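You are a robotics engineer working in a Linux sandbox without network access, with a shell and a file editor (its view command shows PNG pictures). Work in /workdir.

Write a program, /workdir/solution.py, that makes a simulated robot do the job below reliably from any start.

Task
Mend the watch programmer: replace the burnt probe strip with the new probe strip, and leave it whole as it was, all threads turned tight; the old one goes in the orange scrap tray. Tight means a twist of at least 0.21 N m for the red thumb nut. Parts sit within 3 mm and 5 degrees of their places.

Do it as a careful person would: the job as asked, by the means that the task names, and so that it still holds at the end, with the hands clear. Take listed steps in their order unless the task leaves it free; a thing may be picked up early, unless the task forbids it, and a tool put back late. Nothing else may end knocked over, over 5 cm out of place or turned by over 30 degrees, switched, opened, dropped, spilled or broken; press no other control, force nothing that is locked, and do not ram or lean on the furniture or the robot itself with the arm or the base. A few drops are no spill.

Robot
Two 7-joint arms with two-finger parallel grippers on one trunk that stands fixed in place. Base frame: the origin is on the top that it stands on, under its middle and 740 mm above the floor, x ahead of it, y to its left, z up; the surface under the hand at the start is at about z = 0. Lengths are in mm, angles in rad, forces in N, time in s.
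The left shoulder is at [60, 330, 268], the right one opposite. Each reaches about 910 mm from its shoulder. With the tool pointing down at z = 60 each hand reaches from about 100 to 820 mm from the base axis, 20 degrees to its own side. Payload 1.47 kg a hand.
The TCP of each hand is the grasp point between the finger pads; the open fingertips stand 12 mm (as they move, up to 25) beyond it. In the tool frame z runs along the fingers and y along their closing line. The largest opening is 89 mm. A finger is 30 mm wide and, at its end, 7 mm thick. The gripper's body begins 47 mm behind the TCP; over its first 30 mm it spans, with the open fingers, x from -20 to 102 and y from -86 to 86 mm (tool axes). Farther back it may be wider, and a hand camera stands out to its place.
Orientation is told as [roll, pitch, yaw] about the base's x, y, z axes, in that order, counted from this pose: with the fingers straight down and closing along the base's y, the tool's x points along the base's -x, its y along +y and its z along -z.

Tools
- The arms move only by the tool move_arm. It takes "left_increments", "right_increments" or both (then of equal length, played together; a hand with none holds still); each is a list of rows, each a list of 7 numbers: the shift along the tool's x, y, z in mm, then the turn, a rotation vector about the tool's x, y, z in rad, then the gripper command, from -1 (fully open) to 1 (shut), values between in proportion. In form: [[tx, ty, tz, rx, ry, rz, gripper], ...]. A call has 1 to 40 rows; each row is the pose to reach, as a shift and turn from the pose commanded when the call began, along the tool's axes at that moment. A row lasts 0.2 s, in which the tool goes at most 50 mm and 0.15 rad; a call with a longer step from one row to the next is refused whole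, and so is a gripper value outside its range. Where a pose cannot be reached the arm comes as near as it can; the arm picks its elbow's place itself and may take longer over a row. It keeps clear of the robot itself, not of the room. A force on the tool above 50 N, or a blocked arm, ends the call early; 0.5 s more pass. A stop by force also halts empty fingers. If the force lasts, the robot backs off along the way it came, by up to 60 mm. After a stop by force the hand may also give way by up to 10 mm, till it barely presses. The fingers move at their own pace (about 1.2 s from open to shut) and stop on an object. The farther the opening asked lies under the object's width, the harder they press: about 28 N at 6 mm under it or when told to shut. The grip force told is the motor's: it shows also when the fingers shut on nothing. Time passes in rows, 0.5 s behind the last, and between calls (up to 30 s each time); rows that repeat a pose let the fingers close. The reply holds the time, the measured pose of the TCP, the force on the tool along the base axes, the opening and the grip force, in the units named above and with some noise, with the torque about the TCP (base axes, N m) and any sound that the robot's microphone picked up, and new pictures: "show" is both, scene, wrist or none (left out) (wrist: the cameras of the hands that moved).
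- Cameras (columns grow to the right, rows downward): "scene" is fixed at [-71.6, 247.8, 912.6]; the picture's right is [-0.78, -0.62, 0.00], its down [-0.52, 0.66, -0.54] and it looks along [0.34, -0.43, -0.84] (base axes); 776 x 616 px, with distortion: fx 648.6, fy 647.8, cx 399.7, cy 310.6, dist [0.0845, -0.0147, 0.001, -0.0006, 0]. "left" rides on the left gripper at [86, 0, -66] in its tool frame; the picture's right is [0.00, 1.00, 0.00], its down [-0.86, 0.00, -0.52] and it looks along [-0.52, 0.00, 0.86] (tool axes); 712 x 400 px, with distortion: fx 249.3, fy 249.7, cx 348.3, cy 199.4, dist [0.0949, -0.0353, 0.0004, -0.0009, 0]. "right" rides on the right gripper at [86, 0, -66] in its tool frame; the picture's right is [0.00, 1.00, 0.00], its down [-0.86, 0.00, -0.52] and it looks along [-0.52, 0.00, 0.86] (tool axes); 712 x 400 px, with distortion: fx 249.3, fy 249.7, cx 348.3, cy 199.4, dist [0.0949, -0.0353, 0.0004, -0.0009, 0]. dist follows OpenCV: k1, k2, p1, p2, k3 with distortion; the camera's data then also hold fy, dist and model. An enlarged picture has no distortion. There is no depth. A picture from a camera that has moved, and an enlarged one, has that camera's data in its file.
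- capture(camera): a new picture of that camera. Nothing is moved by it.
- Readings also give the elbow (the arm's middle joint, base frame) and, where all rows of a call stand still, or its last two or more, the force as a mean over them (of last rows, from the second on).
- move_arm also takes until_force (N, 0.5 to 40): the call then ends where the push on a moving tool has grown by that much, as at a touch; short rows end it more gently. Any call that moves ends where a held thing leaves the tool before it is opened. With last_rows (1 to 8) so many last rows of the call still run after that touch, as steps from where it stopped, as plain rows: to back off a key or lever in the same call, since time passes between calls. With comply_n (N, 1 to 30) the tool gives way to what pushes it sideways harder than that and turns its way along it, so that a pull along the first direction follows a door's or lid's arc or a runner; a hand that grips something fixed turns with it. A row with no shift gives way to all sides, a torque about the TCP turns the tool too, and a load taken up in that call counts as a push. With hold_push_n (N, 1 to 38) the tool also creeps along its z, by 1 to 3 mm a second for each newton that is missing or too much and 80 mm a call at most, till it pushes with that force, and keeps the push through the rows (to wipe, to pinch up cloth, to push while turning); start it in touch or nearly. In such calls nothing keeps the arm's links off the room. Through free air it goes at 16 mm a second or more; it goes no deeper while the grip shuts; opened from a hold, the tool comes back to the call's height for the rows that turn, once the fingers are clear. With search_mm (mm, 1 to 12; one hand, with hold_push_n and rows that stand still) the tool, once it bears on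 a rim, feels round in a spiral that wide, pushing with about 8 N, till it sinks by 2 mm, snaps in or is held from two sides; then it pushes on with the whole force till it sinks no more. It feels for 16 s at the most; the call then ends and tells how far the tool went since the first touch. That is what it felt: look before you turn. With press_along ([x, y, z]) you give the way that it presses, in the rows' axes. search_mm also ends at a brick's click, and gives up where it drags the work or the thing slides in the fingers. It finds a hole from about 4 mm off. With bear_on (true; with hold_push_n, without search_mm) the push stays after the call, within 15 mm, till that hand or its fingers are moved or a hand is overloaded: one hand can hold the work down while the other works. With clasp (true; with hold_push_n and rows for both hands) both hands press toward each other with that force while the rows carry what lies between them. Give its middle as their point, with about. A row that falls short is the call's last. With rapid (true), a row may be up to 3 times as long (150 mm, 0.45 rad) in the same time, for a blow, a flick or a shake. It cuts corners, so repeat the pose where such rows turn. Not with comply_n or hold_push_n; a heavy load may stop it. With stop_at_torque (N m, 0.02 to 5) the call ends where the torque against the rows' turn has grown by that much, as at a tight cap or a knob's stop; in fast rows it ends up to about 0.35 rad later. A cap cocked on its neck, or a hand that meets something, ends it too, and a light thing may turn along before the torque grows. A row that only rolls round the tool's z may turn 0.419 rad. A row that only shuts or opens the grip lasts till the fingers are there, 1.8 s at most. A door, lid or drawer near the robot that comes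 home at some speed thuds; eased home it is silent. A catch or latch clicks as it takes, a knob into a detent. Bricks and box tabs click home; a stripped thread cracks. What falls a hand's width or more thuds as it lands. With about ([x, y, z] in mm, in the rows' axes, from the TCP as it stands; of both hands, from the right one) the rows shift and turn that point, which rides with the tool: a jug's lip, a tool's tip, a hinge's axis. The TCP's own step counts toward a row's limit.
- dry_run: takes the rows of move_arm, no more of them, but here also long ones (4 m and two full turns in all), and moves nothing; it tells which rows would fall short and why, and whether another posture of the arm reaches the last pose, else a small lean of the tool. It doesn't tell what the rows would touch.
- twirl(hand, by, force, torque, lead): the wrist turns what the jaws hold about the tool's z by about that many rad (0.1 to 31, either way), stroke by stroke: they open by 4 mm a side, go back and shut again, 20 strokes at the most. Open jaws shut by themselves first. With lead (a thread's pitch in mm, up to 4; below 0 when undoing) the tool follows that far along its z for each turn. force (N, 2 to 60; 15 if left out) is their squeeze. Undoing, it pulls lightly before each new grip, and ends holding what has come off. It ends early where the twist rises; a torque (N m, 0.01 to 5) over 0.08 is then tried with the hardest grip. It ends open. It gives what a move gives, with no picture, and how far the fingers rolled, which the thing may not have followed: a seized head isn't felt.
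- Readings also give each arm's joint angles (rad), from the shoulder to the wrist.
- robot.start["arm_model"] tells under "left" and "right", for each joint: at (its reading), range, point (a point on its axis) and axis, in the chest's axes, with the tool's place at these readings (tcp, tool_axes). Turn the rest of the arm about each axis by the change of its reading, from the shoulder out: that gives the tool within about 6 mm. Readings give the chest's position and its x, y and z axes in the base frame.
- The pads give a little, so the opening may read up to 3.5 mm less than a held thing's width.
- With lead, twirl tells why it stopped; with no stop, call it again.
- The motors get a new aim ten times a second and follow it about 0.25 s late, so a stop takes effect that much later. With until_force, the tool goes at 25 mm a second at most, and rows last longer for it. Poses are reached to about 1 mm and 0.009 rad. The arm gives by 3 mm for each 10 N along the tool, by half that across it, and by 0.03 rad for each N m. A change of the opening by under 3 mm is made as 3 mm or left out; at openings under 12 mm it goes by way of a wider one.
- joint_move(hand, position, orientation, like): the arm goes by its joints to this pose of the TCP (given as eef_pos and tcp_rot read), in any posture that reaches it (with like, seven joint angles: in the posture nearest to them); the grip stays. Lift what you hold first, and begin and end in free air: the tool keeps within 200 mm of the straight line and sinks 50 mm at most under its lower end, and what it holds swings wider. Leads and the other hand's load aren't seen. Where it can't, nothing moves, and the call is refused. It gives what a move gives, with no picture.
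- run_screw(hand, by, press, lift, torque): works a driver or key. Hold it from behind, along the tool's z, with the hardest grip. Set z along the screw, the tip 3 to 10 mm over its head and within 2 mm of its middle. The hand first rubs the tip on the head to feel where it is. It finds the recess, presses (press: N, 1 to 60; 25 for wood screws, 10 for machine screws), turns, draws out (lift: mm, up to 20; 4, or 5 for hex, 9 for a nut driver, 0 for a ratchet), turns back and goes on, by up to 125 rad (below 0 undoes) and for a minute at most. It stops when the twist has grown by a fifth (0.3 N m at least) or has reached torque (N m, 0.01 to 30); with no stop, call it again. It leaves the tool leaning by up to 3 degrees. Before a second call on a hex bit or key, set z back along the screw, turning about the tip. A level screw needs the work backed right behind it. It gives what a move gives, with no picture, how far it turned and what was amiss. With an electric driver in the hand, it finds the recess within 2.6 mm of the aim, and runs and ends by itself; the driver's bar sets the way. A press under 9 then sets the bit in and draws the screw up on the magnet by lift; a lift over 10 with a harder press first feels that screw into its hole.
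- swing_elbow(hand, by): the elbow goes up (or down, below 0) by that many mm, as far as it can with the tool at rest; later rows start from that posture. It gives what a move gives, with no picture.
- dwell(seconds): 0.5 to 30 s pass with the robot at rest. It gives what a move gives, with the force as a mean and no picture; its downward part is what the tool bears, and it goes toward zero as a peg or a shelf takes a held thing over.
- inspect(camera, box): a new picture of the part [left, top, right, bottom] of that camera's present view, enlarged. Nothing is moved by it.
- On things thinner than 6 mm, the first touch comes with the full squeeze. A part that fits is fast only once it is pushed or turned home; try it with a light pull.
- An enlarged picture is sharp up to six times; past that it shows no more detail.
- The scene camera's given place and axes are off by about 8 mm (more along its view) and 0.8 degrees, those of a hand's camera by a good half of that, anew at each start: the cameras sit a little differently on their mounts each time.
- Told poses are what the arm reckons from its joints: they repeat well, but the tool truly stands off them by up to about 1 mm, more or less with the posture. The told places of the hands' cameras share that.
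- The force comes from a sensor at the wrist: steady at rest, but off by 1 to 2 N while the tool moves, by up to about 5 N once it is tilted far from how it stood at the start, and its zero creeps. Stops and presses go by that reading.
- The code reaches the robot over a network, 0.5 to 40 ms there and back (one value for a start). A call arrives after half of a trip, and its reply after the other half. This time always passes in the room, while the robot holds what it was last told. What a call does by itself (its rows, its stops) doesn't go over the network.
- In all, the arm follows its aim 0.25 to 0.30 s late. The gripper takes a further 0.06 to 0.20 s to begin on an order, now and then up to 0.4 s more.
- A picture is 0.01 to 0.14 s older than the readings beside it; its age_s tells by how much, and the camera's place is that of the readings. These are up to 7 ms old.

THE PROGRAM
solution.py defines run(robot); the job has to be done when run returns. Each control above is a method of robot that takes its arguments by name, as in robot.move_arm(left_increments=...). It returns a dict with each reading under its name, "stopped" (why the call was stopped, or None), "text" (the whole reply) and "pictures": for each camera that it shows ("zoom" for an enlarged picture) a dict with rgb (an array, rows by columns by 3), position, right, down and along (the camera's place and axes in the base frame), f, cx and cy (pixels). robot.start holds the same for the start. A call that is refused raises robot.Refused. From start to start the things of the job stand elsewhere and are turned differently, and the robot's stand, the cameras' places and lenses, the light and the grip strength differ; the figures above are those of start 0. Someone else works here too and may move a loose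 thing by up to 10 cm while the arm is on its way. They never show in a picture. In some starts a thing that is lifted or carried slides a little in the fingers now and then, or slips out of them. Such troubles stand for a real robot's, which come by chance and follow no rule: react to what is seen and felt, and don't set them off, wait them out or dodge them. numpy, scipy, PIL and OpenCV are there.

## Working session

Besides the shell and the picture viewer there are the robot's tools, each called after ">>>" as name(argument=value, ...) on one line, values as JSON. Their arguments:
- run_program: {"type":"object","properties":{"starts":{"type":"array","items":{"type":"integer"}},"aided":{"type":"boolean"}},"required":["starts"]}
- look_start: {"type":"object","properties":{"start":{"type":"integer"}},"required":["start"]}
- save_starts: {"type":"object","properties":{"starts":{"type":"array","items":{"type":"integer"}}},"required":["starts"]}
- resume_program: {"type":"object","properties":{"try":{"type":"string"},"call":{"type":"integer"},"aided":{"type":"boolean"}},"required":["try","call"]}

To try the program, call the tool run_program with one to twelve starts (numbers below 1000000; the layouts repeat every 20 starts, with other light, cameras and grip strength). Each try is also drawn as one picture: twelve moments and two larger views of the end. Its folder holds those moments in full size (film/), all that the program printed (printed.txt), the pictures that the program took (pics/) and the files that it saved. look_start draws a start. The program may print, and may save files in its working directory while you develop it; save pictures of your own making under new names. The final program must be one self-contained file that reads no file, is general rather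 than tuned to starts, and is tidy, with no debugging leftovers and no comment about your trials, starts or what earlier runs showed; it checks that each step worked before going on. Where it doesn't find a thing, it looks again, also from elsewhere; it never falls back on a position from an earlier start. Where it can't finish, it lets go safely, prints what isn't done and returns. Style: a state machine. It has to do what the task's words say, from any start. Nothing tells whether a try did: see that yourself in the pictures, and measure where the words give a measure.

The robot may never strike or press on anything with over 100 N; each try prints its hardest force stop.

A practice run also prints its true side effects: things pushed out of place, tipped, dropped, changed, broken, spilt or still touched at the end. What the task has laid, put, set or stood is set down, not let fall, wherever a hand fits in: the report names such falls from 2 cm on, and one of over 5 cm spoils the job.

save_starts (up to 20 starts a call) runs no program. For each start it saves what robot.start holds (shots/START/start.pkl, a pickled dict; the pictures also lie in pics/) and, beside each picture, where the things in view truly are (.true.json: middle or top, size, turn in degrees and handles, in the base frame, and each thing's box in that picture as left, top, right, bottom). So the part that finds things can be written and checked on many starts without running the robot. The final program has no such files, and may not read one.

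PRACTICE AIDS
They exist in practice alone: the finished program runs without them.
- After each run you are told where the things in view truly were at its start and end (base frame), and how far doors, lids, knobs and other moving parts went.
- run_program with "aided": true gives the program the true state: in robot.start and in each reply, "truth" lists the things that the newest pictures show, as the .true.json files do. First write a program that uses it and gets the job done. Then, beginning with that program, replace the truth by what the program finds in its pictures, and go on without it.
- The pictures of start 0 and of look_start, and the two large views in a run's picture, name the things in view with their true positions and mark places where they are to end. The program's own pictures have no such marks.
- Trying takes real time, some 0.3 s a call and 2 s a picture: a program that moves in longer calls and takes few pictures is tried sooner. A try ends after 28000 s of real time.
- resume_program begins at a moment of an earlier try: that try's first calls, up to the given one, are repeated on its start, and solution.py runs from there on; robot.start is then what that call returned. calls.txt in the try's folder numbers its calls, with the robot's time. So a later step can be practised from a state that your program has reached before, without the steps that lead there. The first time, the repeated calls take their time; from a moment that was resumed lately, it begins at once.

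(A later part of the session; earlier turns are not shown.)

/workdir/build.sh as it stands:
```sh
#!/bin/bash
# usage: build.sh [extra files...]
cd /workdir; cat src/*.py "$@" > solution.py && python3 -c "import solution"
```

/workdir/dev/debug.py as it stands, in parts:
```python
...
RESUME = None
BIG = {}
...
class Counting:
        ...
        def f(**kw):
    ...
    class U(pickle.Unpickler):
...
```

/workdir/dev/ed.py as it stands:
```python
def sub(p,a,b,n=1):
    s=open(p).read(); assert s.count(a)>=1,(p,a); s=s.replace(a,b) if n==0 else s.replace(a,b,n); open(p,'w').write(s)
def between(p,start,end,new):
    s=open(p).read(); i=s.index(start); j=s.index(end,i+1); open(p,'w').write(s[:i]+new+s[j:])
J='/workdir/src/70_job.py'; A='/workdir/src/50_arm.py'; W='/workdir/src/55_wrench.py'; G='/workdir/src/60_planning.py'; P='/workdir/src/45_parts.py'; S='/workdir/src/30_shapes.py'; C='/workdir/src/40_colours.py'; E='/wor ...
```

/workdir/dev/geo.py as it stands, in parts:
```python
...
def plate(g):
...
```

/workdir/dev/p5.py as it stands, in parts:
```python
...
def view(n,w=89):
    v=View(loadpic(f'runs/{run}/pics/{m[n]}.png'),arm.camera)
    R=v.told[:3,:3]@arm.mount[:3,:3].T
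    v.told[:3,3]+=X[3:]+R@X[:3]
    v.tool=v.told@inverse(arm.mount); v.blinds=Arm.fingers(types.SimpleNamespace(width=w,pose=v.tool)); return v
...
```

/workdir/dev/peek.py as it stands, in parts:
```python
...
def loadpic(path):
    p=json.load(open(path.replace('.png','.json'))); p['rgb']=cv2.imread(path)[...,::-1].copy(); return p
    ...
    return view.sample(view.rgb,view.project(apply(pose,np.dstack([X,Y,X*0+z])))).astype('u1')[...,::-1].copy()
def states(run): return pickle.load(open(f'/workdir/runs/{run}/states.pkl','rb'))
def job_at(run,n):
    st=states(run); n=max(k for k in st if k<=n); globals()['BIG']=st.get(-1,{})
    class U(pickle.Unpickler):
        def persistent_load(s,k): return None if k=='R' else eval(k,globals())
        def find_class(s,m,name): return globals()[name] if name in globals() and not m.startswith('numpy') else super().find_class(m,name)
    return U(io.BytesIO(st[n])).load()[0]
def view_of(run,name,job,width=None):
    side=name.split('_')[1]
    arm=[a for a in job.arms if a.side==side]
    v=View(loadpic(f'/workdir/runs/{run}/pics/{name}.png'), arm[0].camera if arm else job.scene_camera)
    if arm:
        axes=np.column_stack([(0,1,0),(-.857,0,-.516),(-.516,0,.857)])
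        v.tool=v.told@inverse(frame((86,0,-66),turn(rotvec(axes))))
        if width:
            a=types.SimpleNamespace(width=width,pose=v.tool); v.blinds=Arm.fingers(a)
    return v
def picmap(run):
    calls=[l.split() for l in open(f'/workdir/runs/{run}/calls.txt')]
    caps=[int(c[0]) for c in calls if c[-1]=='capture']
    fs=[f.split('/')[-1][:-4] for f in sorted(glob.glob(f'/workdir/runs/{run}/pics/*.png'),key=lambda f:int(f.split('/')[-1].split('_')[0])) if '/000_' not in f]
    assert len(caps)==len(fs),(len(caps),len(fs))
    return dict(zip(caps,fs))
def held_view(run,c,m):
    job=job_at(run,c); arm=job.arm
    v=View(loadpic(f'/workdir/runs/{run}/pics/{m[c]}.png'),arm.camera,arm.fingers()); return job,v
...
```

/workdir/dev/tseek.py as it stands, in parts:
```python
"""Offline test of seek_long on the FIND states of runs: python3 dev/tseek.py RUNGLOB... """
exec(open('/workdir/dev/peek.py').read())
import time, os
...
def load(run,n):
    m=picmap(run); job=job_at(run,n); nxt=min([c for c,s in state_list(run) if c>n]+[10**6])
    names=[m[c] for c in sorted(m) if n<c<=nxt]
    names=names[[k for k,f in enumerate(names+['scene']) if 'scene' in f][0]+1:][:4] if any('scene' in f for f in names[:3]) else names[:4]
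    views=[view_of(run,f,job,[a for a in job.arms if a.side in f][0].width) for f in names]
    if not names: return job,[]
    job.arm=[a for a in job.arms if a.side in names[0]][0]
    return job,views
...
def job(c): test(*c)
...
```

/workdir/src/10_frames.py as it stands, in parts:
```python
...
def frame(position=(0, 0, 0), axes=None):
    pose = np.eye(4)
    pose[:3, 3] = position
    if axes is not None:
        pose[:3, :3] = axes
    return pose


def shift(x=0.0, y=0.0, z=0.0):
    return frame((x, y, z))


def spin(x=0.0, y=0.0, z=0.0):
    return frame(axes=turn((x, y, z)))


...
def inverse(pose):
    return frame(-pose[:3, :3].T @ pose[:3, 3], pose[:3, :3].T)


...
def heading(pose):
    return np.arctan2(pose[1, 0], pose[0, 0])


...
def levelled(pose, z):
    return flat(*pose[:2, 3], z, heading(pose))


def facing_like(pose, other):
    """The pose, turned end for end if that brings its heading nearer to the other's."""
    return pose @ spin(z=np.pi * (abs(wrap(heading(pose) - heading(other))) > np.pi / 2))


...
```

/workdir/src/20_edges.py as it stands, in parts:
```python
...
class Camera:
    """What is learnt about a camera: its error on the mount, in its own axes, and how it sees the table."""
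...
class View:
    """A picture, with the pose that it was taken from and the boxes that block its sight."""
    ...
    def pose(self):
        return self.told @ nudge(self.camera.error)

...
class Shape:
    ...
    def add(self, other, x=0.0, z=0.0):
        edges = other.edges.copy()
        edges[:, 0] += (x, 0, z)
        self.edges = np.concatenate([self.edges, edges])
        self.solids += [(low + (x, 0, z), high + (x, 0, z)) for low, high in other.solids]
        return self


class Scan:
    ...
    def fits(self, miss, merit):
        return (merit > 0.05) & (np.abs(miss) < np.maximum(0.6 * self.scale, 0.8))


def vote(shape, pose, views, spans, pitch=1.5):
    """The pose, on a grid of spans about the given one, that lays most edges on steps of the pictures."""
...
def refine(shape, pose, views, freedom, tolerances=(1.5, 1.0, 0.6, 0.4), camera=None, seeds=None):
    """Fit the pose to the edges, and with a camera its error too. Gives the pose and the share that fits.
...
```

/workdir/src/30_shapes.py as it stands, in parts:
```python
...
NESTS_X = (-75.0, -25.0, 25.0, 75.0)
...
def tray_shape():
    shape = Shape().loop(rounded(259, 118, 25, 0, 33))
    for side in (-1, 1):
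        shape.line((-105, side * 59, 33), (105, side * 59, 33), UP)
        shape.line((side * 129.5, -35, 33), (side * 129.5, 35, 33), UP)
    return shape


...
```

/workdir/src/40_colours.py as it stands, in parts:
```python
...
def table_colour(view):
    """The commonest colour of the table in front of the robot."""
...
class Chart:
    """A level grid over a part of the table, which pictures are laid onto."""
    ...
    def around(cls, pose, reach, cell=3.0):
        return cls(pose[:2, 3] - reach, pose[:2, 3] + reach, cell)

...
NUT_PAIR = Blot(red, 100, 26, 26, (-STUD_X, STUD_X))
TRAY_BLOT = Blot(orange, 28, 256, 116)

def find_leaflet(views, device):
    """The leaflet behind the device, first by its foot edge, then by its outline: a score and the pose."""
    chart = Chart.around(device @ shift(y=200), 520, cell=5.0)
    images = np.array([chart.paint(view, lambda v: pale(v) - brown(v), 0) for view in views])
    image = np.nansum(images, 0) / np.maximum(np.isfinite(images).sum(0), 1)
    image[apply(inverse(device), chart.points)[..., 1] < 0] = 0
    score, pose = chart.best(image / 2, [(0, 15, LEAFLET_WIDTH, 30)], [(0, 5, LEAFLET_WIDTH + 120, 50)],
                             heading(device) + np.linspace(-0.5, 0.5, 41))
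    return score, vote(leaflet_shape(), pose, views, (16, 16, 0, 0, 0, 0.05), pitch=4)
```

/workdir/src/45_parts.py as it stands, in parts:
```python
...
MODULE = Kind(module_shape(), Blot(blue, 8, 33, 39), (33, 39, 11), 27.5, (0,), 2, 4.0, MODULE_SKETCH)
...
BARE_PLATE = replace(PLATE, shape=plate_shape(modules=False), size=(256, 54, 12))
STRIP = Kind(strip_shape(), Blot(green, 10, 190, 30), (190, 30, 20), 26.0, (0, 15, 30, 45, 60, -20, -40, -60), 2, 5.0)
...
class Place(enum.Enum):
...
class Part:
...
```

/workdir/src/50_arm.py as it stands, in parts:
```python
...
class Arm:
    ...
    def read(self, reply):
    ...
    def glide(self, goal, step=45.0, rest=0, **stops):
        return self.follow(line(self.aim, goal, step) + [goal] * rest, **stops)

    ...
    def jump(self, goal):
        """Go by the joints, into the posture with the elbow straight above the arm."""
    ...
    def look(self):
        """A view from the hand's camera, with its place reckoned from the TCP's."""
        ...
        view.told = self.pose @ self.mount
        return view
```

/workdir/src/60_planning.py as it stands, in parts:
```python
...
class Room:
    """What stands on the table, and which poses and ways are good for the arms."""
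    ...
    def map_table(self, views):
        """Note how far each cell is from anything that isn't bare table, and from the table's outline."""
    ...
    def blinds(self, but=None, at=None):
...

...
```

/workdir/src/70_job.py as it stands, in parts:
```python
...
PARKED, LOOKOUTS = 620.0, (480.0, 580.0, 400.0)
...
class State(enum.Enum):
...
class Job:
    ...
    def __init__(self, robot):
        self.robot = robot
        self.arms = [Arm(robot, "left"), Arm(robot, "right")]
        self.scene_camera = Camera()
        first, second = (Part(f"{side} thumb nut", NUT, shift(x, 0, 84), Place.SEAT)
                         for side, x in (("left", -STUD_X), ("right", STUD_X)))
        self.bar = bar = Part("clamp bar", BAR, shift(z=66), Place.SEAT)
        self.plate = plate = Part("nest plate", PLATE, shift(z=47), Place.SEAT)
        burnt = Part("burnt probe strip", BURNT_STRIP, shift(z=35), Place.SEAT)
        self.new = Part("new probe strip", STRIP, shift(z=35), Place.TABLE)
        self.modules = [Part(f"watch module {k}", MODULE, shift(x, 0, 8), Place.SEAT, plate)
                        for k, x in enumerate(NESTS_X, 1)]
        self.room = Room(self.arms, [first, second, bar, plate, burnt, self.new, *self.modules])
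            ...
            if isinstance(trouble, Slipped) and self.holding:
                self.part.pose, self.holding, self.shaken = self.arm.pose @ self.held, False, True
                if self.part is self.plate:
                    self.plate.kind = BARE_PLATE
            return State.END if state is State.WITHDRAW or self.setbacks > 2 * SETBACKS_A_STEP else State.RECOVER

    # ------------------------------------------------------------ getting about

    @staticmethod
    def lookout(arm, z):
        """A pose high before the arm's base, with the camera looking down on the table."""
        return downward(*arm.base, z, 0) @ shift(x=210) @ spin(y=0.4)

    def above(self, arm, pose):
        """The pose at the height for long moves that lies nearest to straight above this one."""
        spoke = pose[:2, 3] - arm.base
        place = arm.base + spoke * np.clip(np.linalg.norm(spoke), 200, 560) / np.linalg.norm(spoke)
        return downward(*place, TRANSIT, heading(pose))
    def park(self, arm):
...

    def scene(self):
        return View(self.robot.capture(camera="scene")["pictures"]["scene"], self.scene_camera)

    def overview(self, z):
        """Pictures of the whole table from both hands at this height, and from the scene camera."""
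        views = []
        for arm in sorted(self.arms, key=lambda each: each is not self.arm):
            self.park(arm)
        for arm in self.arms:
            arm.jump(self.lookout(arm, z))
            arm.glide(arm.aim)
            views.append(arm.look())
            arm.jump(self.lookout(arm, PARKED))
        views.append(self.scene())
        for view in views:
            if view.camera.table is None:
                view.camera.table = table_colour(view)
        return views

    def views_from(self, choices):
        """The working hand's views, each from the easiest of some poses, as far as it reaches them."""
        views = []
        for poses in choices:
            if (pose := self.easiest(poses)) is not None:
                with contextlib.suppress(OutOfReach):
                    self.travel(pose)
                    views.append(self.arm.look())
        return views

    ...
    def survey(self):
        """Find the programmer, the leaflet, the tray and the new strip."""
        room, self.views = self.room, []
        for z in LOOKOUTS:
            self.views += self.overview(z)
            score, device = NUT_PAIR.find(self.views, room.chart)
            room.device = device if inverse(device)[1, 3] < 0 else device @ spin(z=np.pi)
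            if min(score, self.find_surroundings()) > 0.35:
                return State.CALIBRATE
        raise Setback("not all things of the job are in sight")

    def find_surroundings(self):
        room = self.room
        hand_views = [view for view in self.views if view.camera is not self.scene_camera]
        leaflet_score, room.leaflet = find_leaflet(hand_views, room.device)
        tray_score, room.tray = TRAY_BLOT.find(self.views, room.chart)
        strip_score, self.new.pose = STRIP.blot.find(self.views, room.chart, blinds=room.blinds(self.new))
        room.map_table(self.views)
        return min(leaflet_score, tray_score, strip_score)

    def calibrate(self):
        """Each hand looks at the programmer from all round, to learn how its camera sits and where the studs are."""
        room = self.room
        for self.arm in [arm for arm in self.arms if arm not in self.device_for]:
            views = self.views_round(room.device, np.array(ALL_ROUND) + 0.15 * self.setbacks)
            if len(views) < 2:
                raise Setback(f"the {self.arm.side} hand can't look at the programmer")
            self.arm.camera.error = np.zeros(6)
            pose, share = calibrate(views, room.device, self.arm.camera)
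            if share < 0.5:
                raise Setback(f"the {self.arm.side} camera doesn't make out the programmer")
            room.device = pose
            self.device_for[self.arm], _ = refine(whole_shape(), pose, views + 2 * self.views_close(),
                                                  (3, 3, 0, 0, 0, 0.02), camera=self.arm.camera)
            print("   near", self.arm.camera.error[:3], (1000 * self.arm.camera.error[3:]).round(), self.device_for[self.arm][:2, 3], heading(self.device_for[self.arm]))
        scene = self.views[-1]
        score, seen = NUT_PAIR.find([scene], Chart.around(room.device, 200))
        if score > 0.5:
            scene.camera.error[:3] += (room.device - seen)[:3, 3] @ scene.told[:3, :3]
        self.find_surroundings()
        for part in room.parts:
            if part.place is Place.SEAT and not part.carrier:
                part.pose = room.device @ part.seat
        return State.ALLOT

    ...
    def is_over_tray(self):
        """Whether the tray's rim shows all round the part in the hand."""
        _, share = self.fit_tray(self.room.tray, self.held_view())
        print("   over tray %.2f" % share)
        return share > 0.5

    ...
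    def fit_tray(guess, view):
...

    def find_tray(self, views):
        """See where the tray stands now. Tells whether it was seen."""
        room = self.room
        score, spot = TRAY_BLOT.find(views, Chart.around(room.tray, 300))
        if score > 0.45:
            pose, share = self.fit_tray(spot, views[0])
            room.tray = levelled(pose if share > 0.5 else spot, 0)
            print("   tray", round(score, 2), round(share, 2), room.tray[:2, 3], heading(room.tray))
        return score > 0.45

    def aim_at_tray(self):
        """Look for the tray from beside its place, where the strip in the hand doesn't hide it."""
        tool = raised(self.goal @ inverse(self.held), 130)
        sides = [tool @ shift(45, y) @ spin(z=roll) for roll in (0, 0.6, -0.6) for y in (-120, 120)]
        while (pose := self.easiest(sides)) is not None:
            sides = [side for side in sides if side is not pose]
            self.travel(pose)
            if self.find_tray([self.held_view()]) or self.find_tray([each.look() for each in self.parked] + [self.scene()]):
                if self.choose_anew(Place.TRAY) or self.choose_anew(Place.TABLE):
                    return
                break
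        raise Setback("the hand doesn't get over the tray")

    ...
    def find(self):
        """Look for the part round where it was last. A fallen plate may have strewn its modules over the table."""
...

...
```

```bash
cd /workdir && cat > /tmp/e.py <<'EOF'
exec(open('/workdir/dev/ed.py').read())
sub(J,"        self.scene_camera = Camera()\n","")
between(J,"    def scene(self):","    def views_from","""    def overview(self, z):
        \"\"\"Pictures of the whole table from both hands at this height.\"\"\"
        views = []
        for arm in sorted(self.arms, key=lambda each: each is not self.arm):
            self.park(arm)
        for arm in self.arms:
            arm.jump(self.lookout(arm, z))
            arm.glide(arm.aim)
            views.append(arm.look())
            arm.jump(self.lookout(arm, PARKED))
            if arm.camera.table is None:
                arm.camera.table = table_colour(views[-1])
        return views

""")
sub(J,"""        hand_views = [view for view in self.views if view.camera is not self.scene_camera]
        leaflet_score, room.leaflet = find_leaflet(hand_views, room.device)
""","""        leaflet_score, room.leaflet = find_leaflet(self.views, room.device)
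""")
between(J,"        scene = self.views[-1]","        self.find_surroundings()\n        for part","")
sub(J,"self.find_tray([each.look() for each in self.parked] + [self.scene()])","self.find_tray([each.look() for each in self.parked])")
sub('/workdir/dev/peek.py',"arm[0].camera if arm else job.scene_camera","arm[0].camera if arm else Camera()")
sub('/workdir/dev/tseek.py',"""names=names[[k for k,f in enumerate(names+['scene']) if 'scene' in f][0]+1:][:4] if any('scene' in f for f in names[:3]) else names[:4]""","""names=(names[3:] if any('scene' in f for f in names[:3]) else names[2:] if len({f[-4:] for f in names[:2]})>1 else names)[:4]""")
EOF
python3 /tmp/e.py; python3 dev/lint.py | grep -v "undefined attr"; cat > /tmp/t.py <<'EOF'
exec(open('/workdir/dev/peek.py').read())
import os
for d in sorted(glob.glob('/workdir/runs/03[578]_*'))+sorted(glob.glob('/workdir/runs/033_*')):
    run=os.path.basename(d)
    fs=sorted(glob.glob(d+'/pics/*.png'),key=lambda f:int(f.split('/')[-1].split('_')[0]))[3:5]
    vs=[View(loadpic(f),Camera()) for f in fs]
    for v in vs: v.camera.table=table_colour(v)
    arms=[types.SimpleNamespace(base=np.array([60,s*330.])) for s in (1,-1)]
    room=Room(arms,[]); sc,dev=NUT_PAIR.find(vs,room.chart); room.device=dev if inverse(dev)[1,3]<0 else dev@spin(z=np.pi)
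    ls,room.leaflet=find_leaflet(vs,room.device); ts,room.tray=TRAY_BLOT.find(vs,room.chart); ss,sp=STRIP.blot.find(vs,room.chart,blinds=room.blinds())
    room.map_table(vs)
    print(run.ljust(12),'scores %.2f %.2f %.2f %.2f'%(sc,ls,ts,ss),'tray',(inverse(room.device)@room.tray)[:2,3].round(),'strip',sp[:2,3],'right %.0f back %.0f'%(room.walls[0][1][0],room.walls[1][1][1]))
EOF
OMP_NUM_THREADS=1 python3 /tmp/t.py
```

```text
035_start0   scores 0.79 0.71 0.75 0.72 tray [316.  44.] strip [304. 152.] right 612 back 400
035_start10  scores 0.78 0.75 0.74 0.71 tray [320.  44.] strip [232. 308.] right 620 back 400
035_start2   scores 0.80 0.79 0.74 0.72 tray [316.  48.] strip [204. 240.] right 616 back 260
035_start3   scores 0.76 0.83 0.70 0.72 tray [320.  48.] strip [184. 128.] right 616 back 392
035_start4   scores 0.77 0.77 0.66 0.81 tray [320.  48.] strip [256. 376.] right 620 back 400
035_start5   scores 0.78 0.82 0.74 0.72 tray [320.  56.] strip [268. 272.] right 624 back 360
035_start6   scores 0.77 0.79 0.77 0.81 tray [324.  52.] strip [280. 244.] right 620 back 396
035_start7   scores 0.76 0.77 0.74 0.75 tray [316.  60.] strip [284.  64.] right 612 back 364
035_start8   scores 0.79 0.83 0.71 0.81 tray [316.  56.] strip [284. 320.] right 620 back 364
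035_start9   scores 0.79 0.83 0.70 0.76 tray [332.  56.] strip [316. 220.] right 636 back 368
037_start20  scores 0.75 0.65 0.69 0.72 tray [340.  36.] strip [300. 144.] right 640 back 396
037_start21  scores 0.81 0.78 0.78 0.70 tray [312.  48.] strip [264. 232.] right 612 back 356
038_start21  scores 0.81 0.78 0.78 0.70 tray [312.  48.] strip [264. 232.] right 612 back 356
038_start22  scores 0.79 0.75 0.58 0.71 tray [340.  48.] strip [184. 244.] right 624 back 260
038_start23  scores 0.73 0.78 0.71 0.72 tray [336.  48.] strip [164. 132.] right 644 back 400
038_start24  scores 0.77 0.78 0.76 0.78 tray [328.  44.] strip [252. 392.] right 628 back 396
038_start25  scores 0.81 0.85 0.87 0.77 tray [328.  48.] strip [272. 256.] right 624 back 352
038_start26  scores 0.77 0.84 0.71 0.82 tray [320.  52.] strip [276. 244.] right 624 back 400
038_start27  scores 0.81 0.73 0.74 0.76 tray [316.  44.] strip [292.  60.] right 616 back 352
038_start28  scores 0.81 0.82 0.78 0.80 tray [312.  52.] strip [296. 316.] right 612 back 356
038_start29  scores 0.81 0.86 0.70 0.75 tray [320.  48.] strip [320. 228.] right 620 back 364
038_start30  scores 0.78 0.69 0.75 0.64 tray [328.  40.] strip [224. 328.] right 624 back 396
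038_start31  scores 0.81 0.79 0.62 0.74 tray [305.  40.] strip [192. 204.] right 622 back 399
038_start32  scores 0.82 0.85 0.70 0.75 tray [324.  48.] strip [340.  92.] right 628 back 308
033_start1   scores 0.80 0.80 0.74 0.69 tray [316.  48.] strip [264. 228.] right 616 back 356
033_start10  scores 0.77 0.75 0.74 0.70 tray [320.  44.] strip [232. 308.] right 620 back 400
033_start12  scores 0.77 0.80 0.66 0.73 tray [328.  52.] strip [336.  96.] right 628 back 312
033_start13  scores 0.74 0.80 0.66 0.81 tray [320.  60.] strip [224.  24.] right 632 back 404
033_start14  scores 0.73 0.86 0.79 0.85 tray [324.  48.] strip [120.  68.] right 624 back 400
033_start15  scores 0.80 0.78 0.73 0.82 tray [328.  44.] strip [212. 188.] right 632 back 356
033_start16  scores 0.79 0.81 0.64 0.77 tray [320.  48.] strip [324. 120.] right 624 back 360
033_start17  scores 0.77 0.82 0.70 0.85 tray [320.  48.] strip [196. 248.] right 624 back 302
033_start19  scores 0.82 0.64 0.53 0.78 tray [311.  34.] strip [224. 268.] right 622 back 393
033_start2   scores 0.80 0.79 0.74 0.72 tray [312.  48.] strip [204. 240.] right 612 back 260
033_start8   scores 0.79 0.83 0.72 0.81 tray [316.  56.] strip [284. 316.] right 620 back 364
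033_start9   scores 0.79 0.83 0.70 0.76 tray [332.  56.] strip [316. 220.] right 636 back 368
```

```bash
cd /workdir && cat > /tmp/e.py <<'EOF'
exec(open('/workdir/dev/ed.py').read())
between(J,"    def overview(self, z):","    def views_from","""    def overview(self, z):
        \"\"\"Pictures of the whole table from both hands at this height: of its front part and of its back part.\"\"\"
        views = []
        for arm in sorted(self.arms, key=lambda each: each is not self.arm):
            self.park(arm)
        for arm in self.arms:
            arm.jump(self.lookout(arm, z))
            for pitch in (0, 0.28):
                arm.glide(arm.aim @ spin(y=pitch), rest=1)
                views.append(arm.look())
                if arm.camera.table is None:
                    arm.camera.table = table_colour(views[-1])
            arm.jump(self.lookout(arm, PARKED))
        return views

""")
sub('/workdir/dev/tseek.py',"names[2:] if len({f[-4:] for f in names[:2]})>1 else names","names[4:] if len({f[-4:] for f in names[:4]})>1 else names")
EOF
python3 /tmp/e.py; cat > /tmp/x.py <<'EOF'
def STOP(job, state):
    if state is State.SIGHT:
        r = job.room
        print("SUMMARY tray", (inverse(r.device) @ r.tray)[:2, 3].round(), "right %.0f back %.0f" % (r.walls[0][1][0], r.walls[1][1][1]), job.new.pose[:2, 3], r.leaflet[:2, 3].round(), round(np.degrees(heading(r.leaflet))))
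        return True
EOF
sed -i 's/print("\\n".join(L\[-1:\]))/print("\\n".join(L[-2:]))/' dev/debug.py; ./build.sh dev/debug.py /tmp/x.py
```

```text
(no output)
```

>>> run_program(starts=[22,31,39], aided=true)

```text
start 22: the program ran to its end; ended at 86 s after 43 calls; force stops 0; side effects: none; picture: runs/039_start22/film.png
truly, at the start (base frame, mm): new probe strip middle [201.0, 242.0, 10.0], turned 169.0 degrees; nest plate middle [380.0, 95.0, 53.0], turned -90.0 degrees; clamp bar middle [380.0, 95.0, 75.0], turned -90.0 degrees; blue watch module middle [380.0, 170.0, 60.0], turned -90.0 degrees; blue watch module middle [380.0, 120.0, 60.0], turned -90.0 degrees; blue watch module middle [380.0, 70.0, 60.0], turned -90.0 degrees; blue watch module middle [380.0, 20.0, 60.0], turned -90.0 degrees; red thumb nut middle [380.0, 210.0, 93.0], turned -90.0 degrees; red thumb nut middle [380.0, -20.0, 93.0], turned -90.0 degrees; orange scrap tray top [430.0, -225.0, 4.0], turned -90.0 degrees; leaflet middle [609.0, 223.0, 133.0], turned -90.0 degrees; orange scrap tray middle [430.0, -225.0, 17.0], turned -90.0 degrees
truly, at the end (base frame, mm): new probe strip middle [201.0, 242.0, 10.0], turned 169.0 degrees; nest plate middle [380.0, 95.0, 53.0], turned -90.0 degrees; clamp bar middle [380.0, 95.0, 75.0], turned -90.0 degrees; blue watch module middle [380.0, 170.0, 60.0], turned -90.0 degrees; blue watch module middle [380.0, 120.0, 60.0], turned -90.0 degrees; blue watch module middle [380.0, 70.0, 60.0], turned -90.0 degrees; blue watch module middle [380.0, 20.0, 60.0], turned -90.0 degrees; red thumb nut middle [380.0, 210.0, 93.0], turned -90.0 degrees; red thumb nut middle [380.0, -20.0, 93.0], turned -90.0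 degrees; orange scrap tray top [430.0, -225.0, 4.0], turned -90.0 degrees; leaflet middle [609.0, 223.0, 133.0], turned -90.0 degrees; orange scrap tray middle [430.0, -225.0, 17.0], turned -90.0 degrees
SUMMARY tray [319.  54.] right 624 back 399 [180. 248.] [511. 221.] -90
SUMMARY calls 43 clock 86 MB 183 left ['left thumb nut on the table']

start 31: the program ran to its end; ended at 79 s after 42 calls; force stops 0; side effects: none; picture: runs/039_start31/film.png
truly, at the start (base frame, mm): new probe strip middle [191.0, 206.0, 10.0], turned 161.0 degrees; nest plate middle [308.0, -53.0, 53.0], turned -45.0 degrees; clamp bar middle [308.0, -53.0, 75.0], turned -45.0 degrees; blue watch module middle [255.0, 0.0, 60.0], turned -45.0 degrees; blue watch module middle [290.0, -35.0, 60.0], turned -45.0 degrees; blue watch module middle [325.0, -71.0, 60.0], turned -45.0 degrees; blue watch module middle [361.0, -106.0, 60.0], turned -45.0 degrees; red thumb nut middle [226.0, 28.0, 93.0], turned -45.0 degrees; red thumb nut middle [389.0, -134.0, 93.0], turned -45.0 degrees; orange scrap tray top [569.0, -244.0, 4.0], turned -45.0 degrees; leaflet middle [465.0, 181.0, 133.0], turned -45.0 degrees; orange scrap tray middle [569.0, -244.0, 17.0], turned -45.0 degrees
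truly, at the end (base frame, mm): new probe strip middle [191.0, 206.0, 10.0], turned 161.0 degrees; nest plate middle [308.0, -53.0, 53.0], turned -45.0 degrees; clamp bar middle [308.0, -53.0, 75.0], turned -45.0 degrees; blue watch module middle [255.0, 0.0, 60.0], turned -45.0 degrees; blue watch module middle [290.0, -35.0, 60.0], turned -45.0 degrees; blue watch module middle [325.0, -71.0, 60.0], turned -45.0 degrees; blue watch module middle [361.0, -106.0, 60.0], turned -45.0 degrees; red thumb nut middle [226.0, 28.0, 93.0], turned -45.0 degrees; red thumb nut middle [389.0, -134.0, 93.0], turned -45.0 degrees; orange scrap tray top [569.0, -244.0, 4.0], turned -45.0 degrees; leaflet middle [465.0, 181.0, 133.0], turned -45.0 degrees; orange scrap tray middle [569.0, -244.0, 17.0], turned -45.0 degrees
SUMMARY tray [305.  39.] right 623 back 398 [188. 208.] [394. 114.] -46
SUMMARY calls 42 clock 79 MB 183 left ['left thumb nut on the table']

start 39: the program ran to its end; ended at 79 s after 41 calls; force stops 0; side effects: none; picture: runs/039_start39/film.png
truly, at the start (base frame, mm): new probe strip middle [218.0, 273.0, 10.0], turned -58.0 degrees; nest plate middle [343.0, -18.0, 53.0], turned -45.0 degrees; clamp bar middle [343.0, -18.0, 75.0], turned -45.0 degrees; blue watch module middle [290.0, 35.0, 60.0], turned -45.0 degrees; blue watch module middle [325.0, 0.0, 60.0], turned -45.0 degrees; blue watch module middle [361.0, -35.0, 60.0], turned -45.0 degrees; blue watch module middle [396.0, -71.0, 60.0], turned -45.0 degrees; red thumb nut middle [262.0, 64.0, 93.0], turned -45.0 degrees; red thumb nut middle [424.0, -99.0, 93.0], turned -45.0 degrees; orange scrap tray top [605.0, -209.0, 4.0], turned -45.0 degrees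; leaflet middle [542.0, 101.0, 133.0], turned -44.0 degrees; orange scrap tray middle [605.0, -209.0, 17.0], turned -45.0 degrees
truly, at the end (base frame, mm): new probe strip middle [218.0, 273.0, 10.0], turned -58.0 degrees; nest plate middle [343.0, -18.0, 53.0], turned -45.0 degrees; clamp bar middle [343.0, -18.0, 75.0], turned -45.0 degrees; blue watch module middle [290.0, 35.0, 60.0], turned -45.0 degrees; blue watch module middle [325.0, 0.0, 60.0], turned -45.0 degrees; blue watch module middle [361.0, -35.0, 60.0], turned -45.0 degrees; blue watch module middle [396.0, -71.0, 60.0], turned -45.0 degrees; red thumb nut middle [262.0, 64.0, 93.0], turned -45.0 degrees; red thumb nut middle [424.0, -99.0, 93.0], turned -45.0 degrees; orange scrap tray top [605.0, -209.0, 4.0], turned -45.0 degrees; leaflet middle [542.0, 101.0, 133.0], turned -44.0 degrees; orange scrap tray middle [605.0, -209.0, 17.0], turned -45.0 degrees
SUMMARY tray [333.  50.] right 620 back 397 [220. 272.] [477.  32.] -44
SUMMARY calls 41 clock 79 MB 182 left ['left thumb nut on the table']
```

```bash
cd /workdir && cat > /tmp/e.py <<'EOF'
exec(open('/workdir/dev/ed.py').read())
between(J,"    @staticmethod\n    def fit_tray","    def find_tray","")
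sub(J,"self.fit_tray(self.room.tray, self.held_view())","fit_tray(self.room.tray, [self.held_view()], reach=12)")
between(J,"        score, spot = TRAY_BLOT.find(views, Chart.around(room.tray, 300))","    def aim_at_tray","""        score, pose = find_tray(views, Chart.around(room.tray, 300))
        print("   tray", round(score, 2), pose[:2, 3], heading(pose))
        room.tray = pose if score > 0.45 else room.tray
        return score > 0.45

""")
sub(J,"tray_score, room.tray = TRAY_BLOT.find(self.views, room.chart)","tray_score, room.tray = find_tray(self.views, room.chart)")
sub(J,"def find_tray(self, views)","def note_tray(self, views)")
sub(J,"self.find_tray(","self.note_tray(",0)
sub(C,"def find_leaflet","""def fit_tray(guess, views, reach):
    \"\"\"The tray's pose within reach of the guess by its rim, and the share of that which fits.\"\"\"
    shape = tray_shape()
    guess = vote(shape, guess, views, (reach, reach, 0, 0, 0, 0.08), pitch=3)
    return refine(shape, guess, views, (5, 5, 1, 0, 0, 0.05), (3, 2, 1.5, 1))


def find_tray(views, chart):
    \"\"\"The tray, first by its colour, then by its rim: a score and the pose.\"\"\"
    score, spot = TRAY_BLOT.find(views, chart)
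    pose, share = fit_tray(spot, views, reach=24)
    return score, levelled(pose if share > 0.35 else spot, 0)


def find_leaflet""")
EOF
python3 /tmp/e.py; cat > /tmp/t.py <<'EOF'
exec(open('/workdir/dev/peek.py').read())
import os
for d in sorted(glob.glob('/workdir/runs/03[589]_*')):
    run=os.path.basename(d)
    if not os.path.exists(d+'/states.pkl'): continue
    m=picmap(run); job=job_at(run,45); room=job.room
    vs=[view_of(run,m[c],job) for c in sorted(m)[:4 if '039' in run else 2]]
    sc,spot=TRAY_BLOT.find(vs,room.chart); p,sh=fit_tray(spot,vs,24)
    print(run.ljust(12),(inverse(room.device)@spot)[:2,3].round(),(inverse(room.device)@p)[:2,3].round(),'%.2f'%sh,'%.3f'%heading(facing_like(inverse(room.device)@p,frame())))
EOF
OMP_NUM_THREADS=1 python3 /tmp/t.py
```

```text
035_start0   [319.  51.] [319.  50.] 0.83 0.004
035_start10  [325.  47.] [323.  55.] 0.78 0.009
035_start2   [319.  48.] [318.  46.] 0.72 -0.004
035_start3   [318.  53.] [314.  51.] 0.94 0.016
035_start4   [321.  49.] [318.  49.] 0.59 -0.004
035_start5   [323.  50.] [321.  48.] 0.76 -0.006
035_start6   [324.  54.] [320.  54.] 0.76 0.007
035_start7   [317.  49.] [317.  51.] 0.89 0.005
035_start8   [320.  51.] [319.  49.] 0.79 -0.005
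035_start9   [319.  47.] [321.  45.] 0.81 0.004
038_start22  [319.  54.] [321.  48.] 0.69 -0.005
038_start23  [323.  47.] [320.  46.] 0.91 -0.011
038_start24  [322.  44.] [319.  48.] 0.64 -0.033
038_start25  [323.  51.] [322.  50.] 0.75 -0.010
038_start26  [321.  45.] [321.  46.] 0.71 0.007
038_start27  [317.  53.] [316.  51.] 0.84 0.003
038_start29  [319.  50.] [317.  48.] 1.00 -0.004
038_start30  [321.  54.] [321.  53.] 0.78 0.001
038_start31  [308.  42.] [319.  48.] 0.71 -0.008
038_start32  [321.  52.] [320.  51.] 0.90 0.001
039_start22  [319.  54.] [319.  46.] 0.67 -0.003
039_start31  [302.  42.] [318.  47.] 0.77 -0.015
039_start39  [336.  47.] [320.  50.] 0.88 -0.004
```

```bash
cd /workdir && cat > dev/old.py <<'EOF'

def prepare(job, state):
    """Bring a state of run 035 or before up to date."""
    if not hasattr(job, "modules"):
        names = {p.name: p for p in job.room.parts}
        job.bar, job.plate = names["clamp bar"], names["nest plate"]
        job.modules = [Part(f"watch module {k}", MODULE, shift(x, 0, 8), Place.SEAT, job.plate) for k, x in enumerate(NESTS_X, 1)]
        job.room.parts += job.modules
        job.lost, job.shaken = [], True
        if job.part is job.plate: job.plate.kind = BARE_PLATE
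        for arm in job.arms: arm.is_wound_up = False
    job.room.walls = [(job.room.device, low, np.add(low, 4000), 0) for low in ((620, -2000, -2000), (-2000, 400, -2000))]
    job.setbacks = min(job.setbacks, 1); job.plans = 0
    return globals().get("START_AT", state)
EOF
cat > dev/res.sh <<'EOF'
#!/bin/bash
# dev/res.sh RUN CALL [python lines...]: build for a resume
cd /workdir; echo "RESUME=('$1',$2)" > /tmp/res.py; shift; shift; for l in "$@"; do echo "$l" >> /tmp/res.py; done
echo "DROP_CHANCE=0" > /tmp/nodrop.py
./build.sh dev/debug.py dev/drop.py /tmp/nodrop.py dev/old.py /tmp/res.py
EOF
chmod +x dev/res.sh; for r in 0 2 5 8 10 6 7 9; do echo "== $r"; grep -E "^\[.*(FIND|SIGHT)|SUMMARY (drop|exam)" runs/035_start$r/log.txt | cut -c1-110 | awk '/drop/{c++} c>=1' | head -9; done
```

```text
== 0
SUMMARY drop left thumb nut to TABLE row 28 of 43 foot [-211.  -52.   36.]
[82 191s] FIND  
SUMMARY exam True None lean 1.6 tilt 0.00 [170.  90.  14.] ([171.0, 91.0, 14.0], 90)
[90 207s] SIGHT left thumb nut left tool [ 0. -0.] roll -0.6 -> TABLE [304. 424.] 22 roll 0.4
[106 242s] FIND  
SUMMARY exam True None lean 1.6 tilt 0.00 [301. 423.  14.] ([300.0, 422.0, 14.0], 90)
[114 261s] SIGHT left thumb nut left tool [4. 0.] roll 0.0 -> TABLE [304. 424.] 22 roll 0.0
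[130 295s] FIND  
SUMMARY exam True TABLE lean 0.0 tilt 0.00 [365. 456.  10.] ([366.0, 457.0, 10.0], 0)
== 2
SUMMARY drop clamp bar to TABLE row 4 of 20 foot [ 46. -57.  82.]
[188 418s] FIND  
SUMMARY exam True None lean 3.1 tilt 0.00 [260.  43.   9.] ([260.0, 42.0, 9.0], 180)
== 5
SUMMARY drop right thumb nut to TABLE row 26 of 29 foot [-157.  105.   24.]
[130 305s] FIND  
SUMMARY exam True TABLE lean 0.0 tilt 0.00 [382. 146.  10.] ([383.0, 146.0, 10.0], 0)
[138 320s] SIGHT clamp bar left tool [ 0. -0.] roll -0.6 -> TABLE [352. 328.] -45 roll -0.8
SUMMARY drop clamp bar to TABLE row 16 of 20 foot [-312.   69.   24.]
[154 350s] FIND  
SUMMARY exam True None lean -1.6 tilt 0.00 [364. 307.  12.] ([360.0, 303.0, 12.0], 90)
== 8
SUMMARY drop clamp bar to TABLE row 2 of 20 foot [-34.  38. 115.]
[159 340s] FIND  
SUMMARY exam True TABLE lean 0.0 tilt 0.00 [372.  28.   9.] ([372.0, 29.0, 9.0], 0)
[167 356s] SIGHT nest plate right tool [0. 0.] roll 0.6 -> TABLE [ 128. -104.] -90 roll 0.3
== 10
SUMMARY drop clamp bar to TABLE row 2 of 23 foot [-43.  14. 115.]
[153 335s] FIND  
SUMMARY exam True TABLE lean 0.0 tilt 0.00 [323. -28.   9.] ([323.0, -28.0, 9.0], 0)
[170 403s] SIGHT nest plate left tool [ 0. -0.] roll -0.4 -> TABLE [272. 184.] -0 roll 0.6
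SUMMARY drop nest plate to TABLE row 3 of 20 foot [-54.  45. 115.]
[186 453s] FIND  
SUMMARY exam True None lean 3.1 tilt 0.21 [337.   1.  29.] ([338.0, 1.0, 32.0], 168)
== 6
SUMMARY drop left thumb nut to TABLE row 32 of 40 foot [-217.  -33.   32.]
[84 198s] FIND  
SUMMARY exam True None lean 0.6 tilt 0.00 [196. 157.  12.] ([196.0, 158.0, 12.0], 42)
[92 213s] SIGHT left thumb nut left tool [4. 0.] roll -1.5 -> TABLE [192. 200.] -46 roll -0.0
[108 246s] FIND  
SUMMARY exam True TABLE lean 0.0 tilt 0.00 [194. 169.  10.] ([194.0, 170.0, 10.0], 0)
[116 261s] SIGHT right thumb nut right tool [ 0. -0.] roll -1.8 -> TABLE [ 352. -184.] -68 roll -1.1
[163 378s] SIGHT clamp bar right tool [0. 0.] roll 0.6 -> TABLE [352.  40.] -91 roll 0.7
[183 405s] SIGHT nest plate left tool [ 0. -0.] roll -0.4 -> TABLE [320. 408.] -1 roll -0.3
== 7
SUMMARY drop left thumb nut to TABLE row 25 of 41 foot [-277.  -34.   30.]
[80 187s] FIND  
SUMMARY exam True None lean 3.1 tilt 0.00 [273. 159.  10.] ([273.0, 159.0, 10.0], 180)
[88 204s] SIGHT left thumb nut left tool [3. 2.] roll 1.3 -> TABLE [208. 184.] -45 roll 0.6
[104 239s] FIND  
SUMMARY exam True None lean 1.6 tilt 0.00 [417. 310.  14.] ([417.0, 310.0, 14.0], 90)
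[112 255s] SIGHT left thumb nut left tool [4. 0.] roll -0.7 -> TABLE [416. 312.] -0 roll 0.0
[128 290s] FIND  
SUMMARY exam True TABLE lean 0.0 tilt 0.00 [415. 314.  10.] ([415.0, 313.0, 10.0], 0)
== 9
SUMMARY drop right thumb nut to TABLE row 10 of 40 foot [ 97. -54.  78.]
[131 310s] FIND  
SUMMARY exam True None lean 1.6 tilt 0.00 [ 229. -183.   50.] ([230.0, -182.0, 49.0], 90)
[141 336s] FIND  
SUMMARY exam True None lean 1.6 tilt 0.00 [ 229. -183.   52.] ([230.0, -182.0, 49.0], 90)
[152 364s] FIND  
SUMMARY exam True None lean 1.8 tilt 0.00 [ 229. -183.   51.] ([230.0, -182.0, 49.0], 90)
[163 392s] FIND  
SUMMARY exam True None lean 1.6 tilt 0.00 [ 229. -183.   52.] ([230.0, -182.0, 49.0], 90)
```

```bash
cd /workdir && cat > /tmp/e.py <<'EOF'
exec(open('/workdir/dev/ed.py').read())
between(D,"        old = pickle.load(open(f\"/workdir/runs/{RESUME[0]}","        if \"prepare\"","""        found = []
        for name, call in RESUME:
            old = pickle.load(open(f"/workdir/runs/{name}/states.pkl", "rb")); BIG.update(old.get(-1, {}))
            job, state = U(io.BytesIO(old[call])).load(); del old
            miss = sum(np.linalg.norm(a.pose[:3, 3] - robot.start[a.side + "_eef_pos"]) for a in job.arms)
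            found.append((miss, name, call, job, state))
        miss, name, R.n, job, state = min(found, key=lambda f: f[0]); del found
        print("resumed", name, R.n, "miss", round(miss, 1))
""")
EOF
python3 /tmp/e.py; cat > dev/res.sh <<'EOF'
#!/bin/bash
# dev/res.sh "RUN:CALL RUN:CALL" [python lines...]: build for a resume; cuts down the state files for that
cd /workdir; python3 - "$1" > /tmp/res.py <<'PY'
import sys,pickle,os
out=[]
for a in sys.argv[1].split():
    r,c=a.split(':'); c=int(c); d=f'/workdir/runs/cut/{r}_{c}'
    if not os.path.exists(d+'/states.pkl'):
        os.makedirs(d,exist_ok=True); s=pickle.load(open(f'/workdir/runs/{r}/states.pkl','rb'))
        pickle.dump({-1:s.get(-1,{}),c:s[c]},open(d+'/states.pkl','wb'))
    out.append((f'cut/{r}_{c}',c))
print('RESUME=%r'%out)
PY
shift; for l in "$@"; do echo "$l" >> /tmp/res.py; done
echo "DROP_CHANCE=0" > /tmp/nodrop.py
./build.sh dev/debug.py dev/drop.py /tmp/nodrop.py dev/old.py /tmp/res.py
EOF
grep -E "^\[.*(FIND|SIGHT)|SUMMARY (drop|exam)" runs/035_start0/log.txt | sed -n '10,16p' | cut -c1-110;  grep -E "^\[.*(FIND|SIGHT)|SUMMARY (drop|exam)" runs/033_start1/log.txt | sed -n '4,8p' | cut -c1-110; dev/res.sh "035_start0:205 035_start2:188 035_start5:154 035_start8:159" 'STOP = lambda job, state: state is State.SIGHT and job.part.kind is BURNT_STRIP'
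```

```text
SUMMARY exam True TABLE lean 0.0 tilt 0.00 [365. 456.  10.] ([366.0, 457.0, 10.0], 0)
[138 311s] SIGHT right thumb nut right tool [-0. -0.] roll -1.8 -> TABLE [ 160. -552.] 180 roll -1.7
[188 434s] SIGHT clamp bar right tool [0. 0.] roll 0.7 -> TABLE [352. -24.] -90 roll 0.8
SUMMARY drop clamp bar to TABLE row 6 of 12 foot [-58.  87.  48.]
[205 459s] FIND  
SUMMARY exam True None lean -1.6 tilt 0.20 [295. -57.  13.] ([298.0, -52.0, 12.0], 90)
[215 510s] FIND  
[156 321s] SIGHT nest plate right tool [0. 0.] roll 0.7 -> TABLE [ 176. -520.] 135 roll 0.2
[175 347s] FIND  
```

>>> resume_program(try="035_start2", call=188, aided=true)

```text
start 2: the program ran to its end; ended at 533 s after 48 calls; force stops 0; side effects: none; picture: runs/040_start2/film.png
truly, at the start (base frame, mm): new probe strip middle [201.0, 242.0, 10.0], turned 169.0 degrees; nest plate middle [380.0, 95.0, 53.0], turned -90.0 degrees; clamp bar middle [380.0, 95.0, 75.0], turned -90.0 degrees; blue watch module middle [380.0, 170.0, 60.0], turned -90.0 degrees; blue watch module middle [380.0, 120.0, 60.0], turned -90.0 degrees; blue watch module middle [380.0, 70.0, 60.0], turned -90.0 degrees; blue watch module middle [380.0, 20.0, 60.0], turned -90.0 degrees; red thumb nut middle [380.0, 210.0, 93.0], turned -90.0 degrees; red thumb nut middle [380.0, -20.0, 93.0], turned -90.0 degrees; orange scrap tray top [430.0, -225.0, 4.0], turned -90.0 degrees; leaflet middle [609.0, 223.0, 133.0], turned -90.0 degrees; orange scrap tray middle [430.0, -225.0, 17.0], turned -90.0 degrees
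truly, at the end (base frame, mm): new probe strip middle [201.0, 242.0, 10.0], turned 169.0 degrees; nest plate middle [380.0, 95.0, 53.0], turned -90.0 degrees; clamp bar middle [367.0, -76.0, 12.0], turned -8.0 degrees; blue watch module middle [379.0, 170.0, 61.0], turned -90.0 degrees; blue watch module middle [380.0, 120.0, 61.0], turned -90.0 degrees; blue watch module middle [380.0, 70.0, 61.0], turned -90.0 degrees; blue watch module middle [381.0, 20.0, 61.0], turned -90.0 degrees; red thumb nut middle [411.0, 364.0, 10.0], turned 92.0 degrees; red thumb nut middle [456.0, 147.0, 10.0], turned -3.0 degrees; orange scrap tray top [430.0, -229.0, 4.0], turned -90.0 degrees
Setback in RECOVER: stopped in row 2 (right hand): the arm was blocked (forearm on something outside); the com
SUMMARY calls 236 clock 533 MB 216 left ['clamp bar on the table']
```

```bash
cd /workdir && grep -v "   fit" runs/040_start2/log.txt | cut -c1-170 | head -50; sed -n '195,225p' runs/040_start2/calls.txt | tr '\n' ';'
```

```text
resumed cut/035_start2_188 188 miss 0.9
[188 0s] FIND  
   way 207 0.8 [260.52  42.57   0.92] 91 0.01 3.1
   way 178 0.8 [260.42  42.5    0.9 ] 91 0.01 3.1
   way 113 0.8 [260.9   43.13   2.05] 91 0.02 3.1
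SUMMARY exam True None lean 3.1 tilt 0.00 [261.  43.   9.] ([260.0, 42.0, 9.0], 180)
[199 438s] SIGHT clamp bar right tool [35. -0.] roll 0.5 -> TABLE [128.  56.] 90 roll 0.2
[203 477s] PICK_UP  
[208 482s] LIFT  
   hold d [0. 0. 0.] [0 0 0] | true-est [-0.4 -0.5  0. ] span 18 est tilt 2
[209 483s] TURN_OVER  
   !! 210 stopped in row 24 (right hand): the arm was blocked (forearm on something outside); the commanded pose is now the measured one
   !! 211 stopped in row 2 (right hand): the arm was blocked (forearm on something outside); the commanded pose is now the measured one
Setback in TURN_OVER: stopped in row 2 (right hand): the arm was blocked (forearm on something outside); the commanded pose is now the measured one
[211 489s] RECOVER  
[211 489s] LIFT  
   hold d [0. 0. 0.] [0 0 0] | true-est [-0.4  0.7 -0.4] span 27 est tilt 383
[212 490s] TURN_OVER  
   !! 213 stopped in row 9 (right hand): the arm was blocked (forearm on something outside); the commanded pose is now the measured one
Setback in TURN_OVER: stopped in row 9 (right hand): the arm was blocked (forearm on something outside); the commanded pose is now the measured one
[214 493s] RECOVER  
[214 493s] LIFT  
   hold d [0. 0. 0.] [0 0 0] | true-est [-0.6  0.9  0.4] span 27 est tilt 384
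[215 494s] TURN_OVER  
   !! 216 stopped in row 9 (right hand): the arm was blocked (forearm on something outside); the commanded pose is now the measured one
   !! 217 stopped in row 2 (right hand): the arm was blocked (forearm on something outside); the commanded pose is now the measured one
Setback in TURN_OVER: stopped in row 2 (right hand): the arm was blocked (forearm on something outside); the commanded pose is now the measured one
[217 497s] RECOVER  
[217 497s] LIFT  
   hold d [0. 0. 0.] [0 0 0] | true-est [-0.1  1.  -0.4] span 26 est tilt 401
[218 498s] TURN_OVER  
   !! 219 stopped in row 9 (right hand): the arm was blocked (forearm on something outside); the commanded pose is now the measured one
Setback in TURN_OVER: stopped in row 9 (right hand): the arm was blocked (forearm on something outside); the commanded pose is now the measured one
[220 502s] RECOVER  
[220 502s] LIFT  
   hold d [0. 0. 0.] [0 0 0] | true-est [-0.  1.  0.] span 26 est tilt 401
[221 503s] TURN_OVER  
   !! 222 stopped in row 10 (right hand): the arm was blocked (forearm on something outside); the commanded pose is now the measured one
Setback in TURN_OVER: stopped in row 10 (right hand): the arm was blocked (forearm on something outside); the commanded pose is now the measured one
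[223 509s] RECOVER  
[223 509s] LIFT  
   hold d [0. 0. 0.] [0 0 0] | true-est [-0.1  0.2 -0.2] span 26 est tilt 404
[224 510s] TURN_OVER  
   !! 225 stopped in row 10 (right hand): the arm was blocked (forearm on something outside); the commanded pose is now the measured one
   !! 226 stopped in row 3 (right hand): the arm was blocked (forearm on something outside); the commanded pose is now the measured one
Setback in TURN_OVER: stopped in row 3 (right hand): the arm was blocked (forearm on something outside); the commanded pose is now the measured one
[226 515s] RECOVER  
[226 515s] LIFT  
   hold d [0. 0. 0.] [0 0 0] | true-est [-0.2  0.2  0.1] span 28 est tilt 551
[227 516s] TURN_OVER  
195 430.3 s capture;196 434.1 s move_arm;197 434.1 s capture;198 438.2 s move_arm;199 438.2 s capture;200 469.8 s move_arm;201 472.6 s joint_move;202 474.6 s joint_move;203 476.7 s move_arm;204 476.7 s dry_run;205 477.6 s move_arm;206 478.8 s move_arm;207 480.7 s move_arm;208 482.0 s move_arm;209 483.1 s move_arm;210 488.3 s move_arm;211 489.2 s move_arm;212 490.2 s move_arm;213 492.4 s move_arm;214 493.3 s move_arm;215 494.3 s move_arm;216 496.5 s move_arm;217 497.4 s move_arm;218 498.4 s move_arm;219 501.4 s move_arm;220 502.3 s move_arm;221 503.4 s move_arm;222 506.5 s move_arm;223 508.8 s move_arm;224 509.8 s move_arm;225 513.4 s move_arm;
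```

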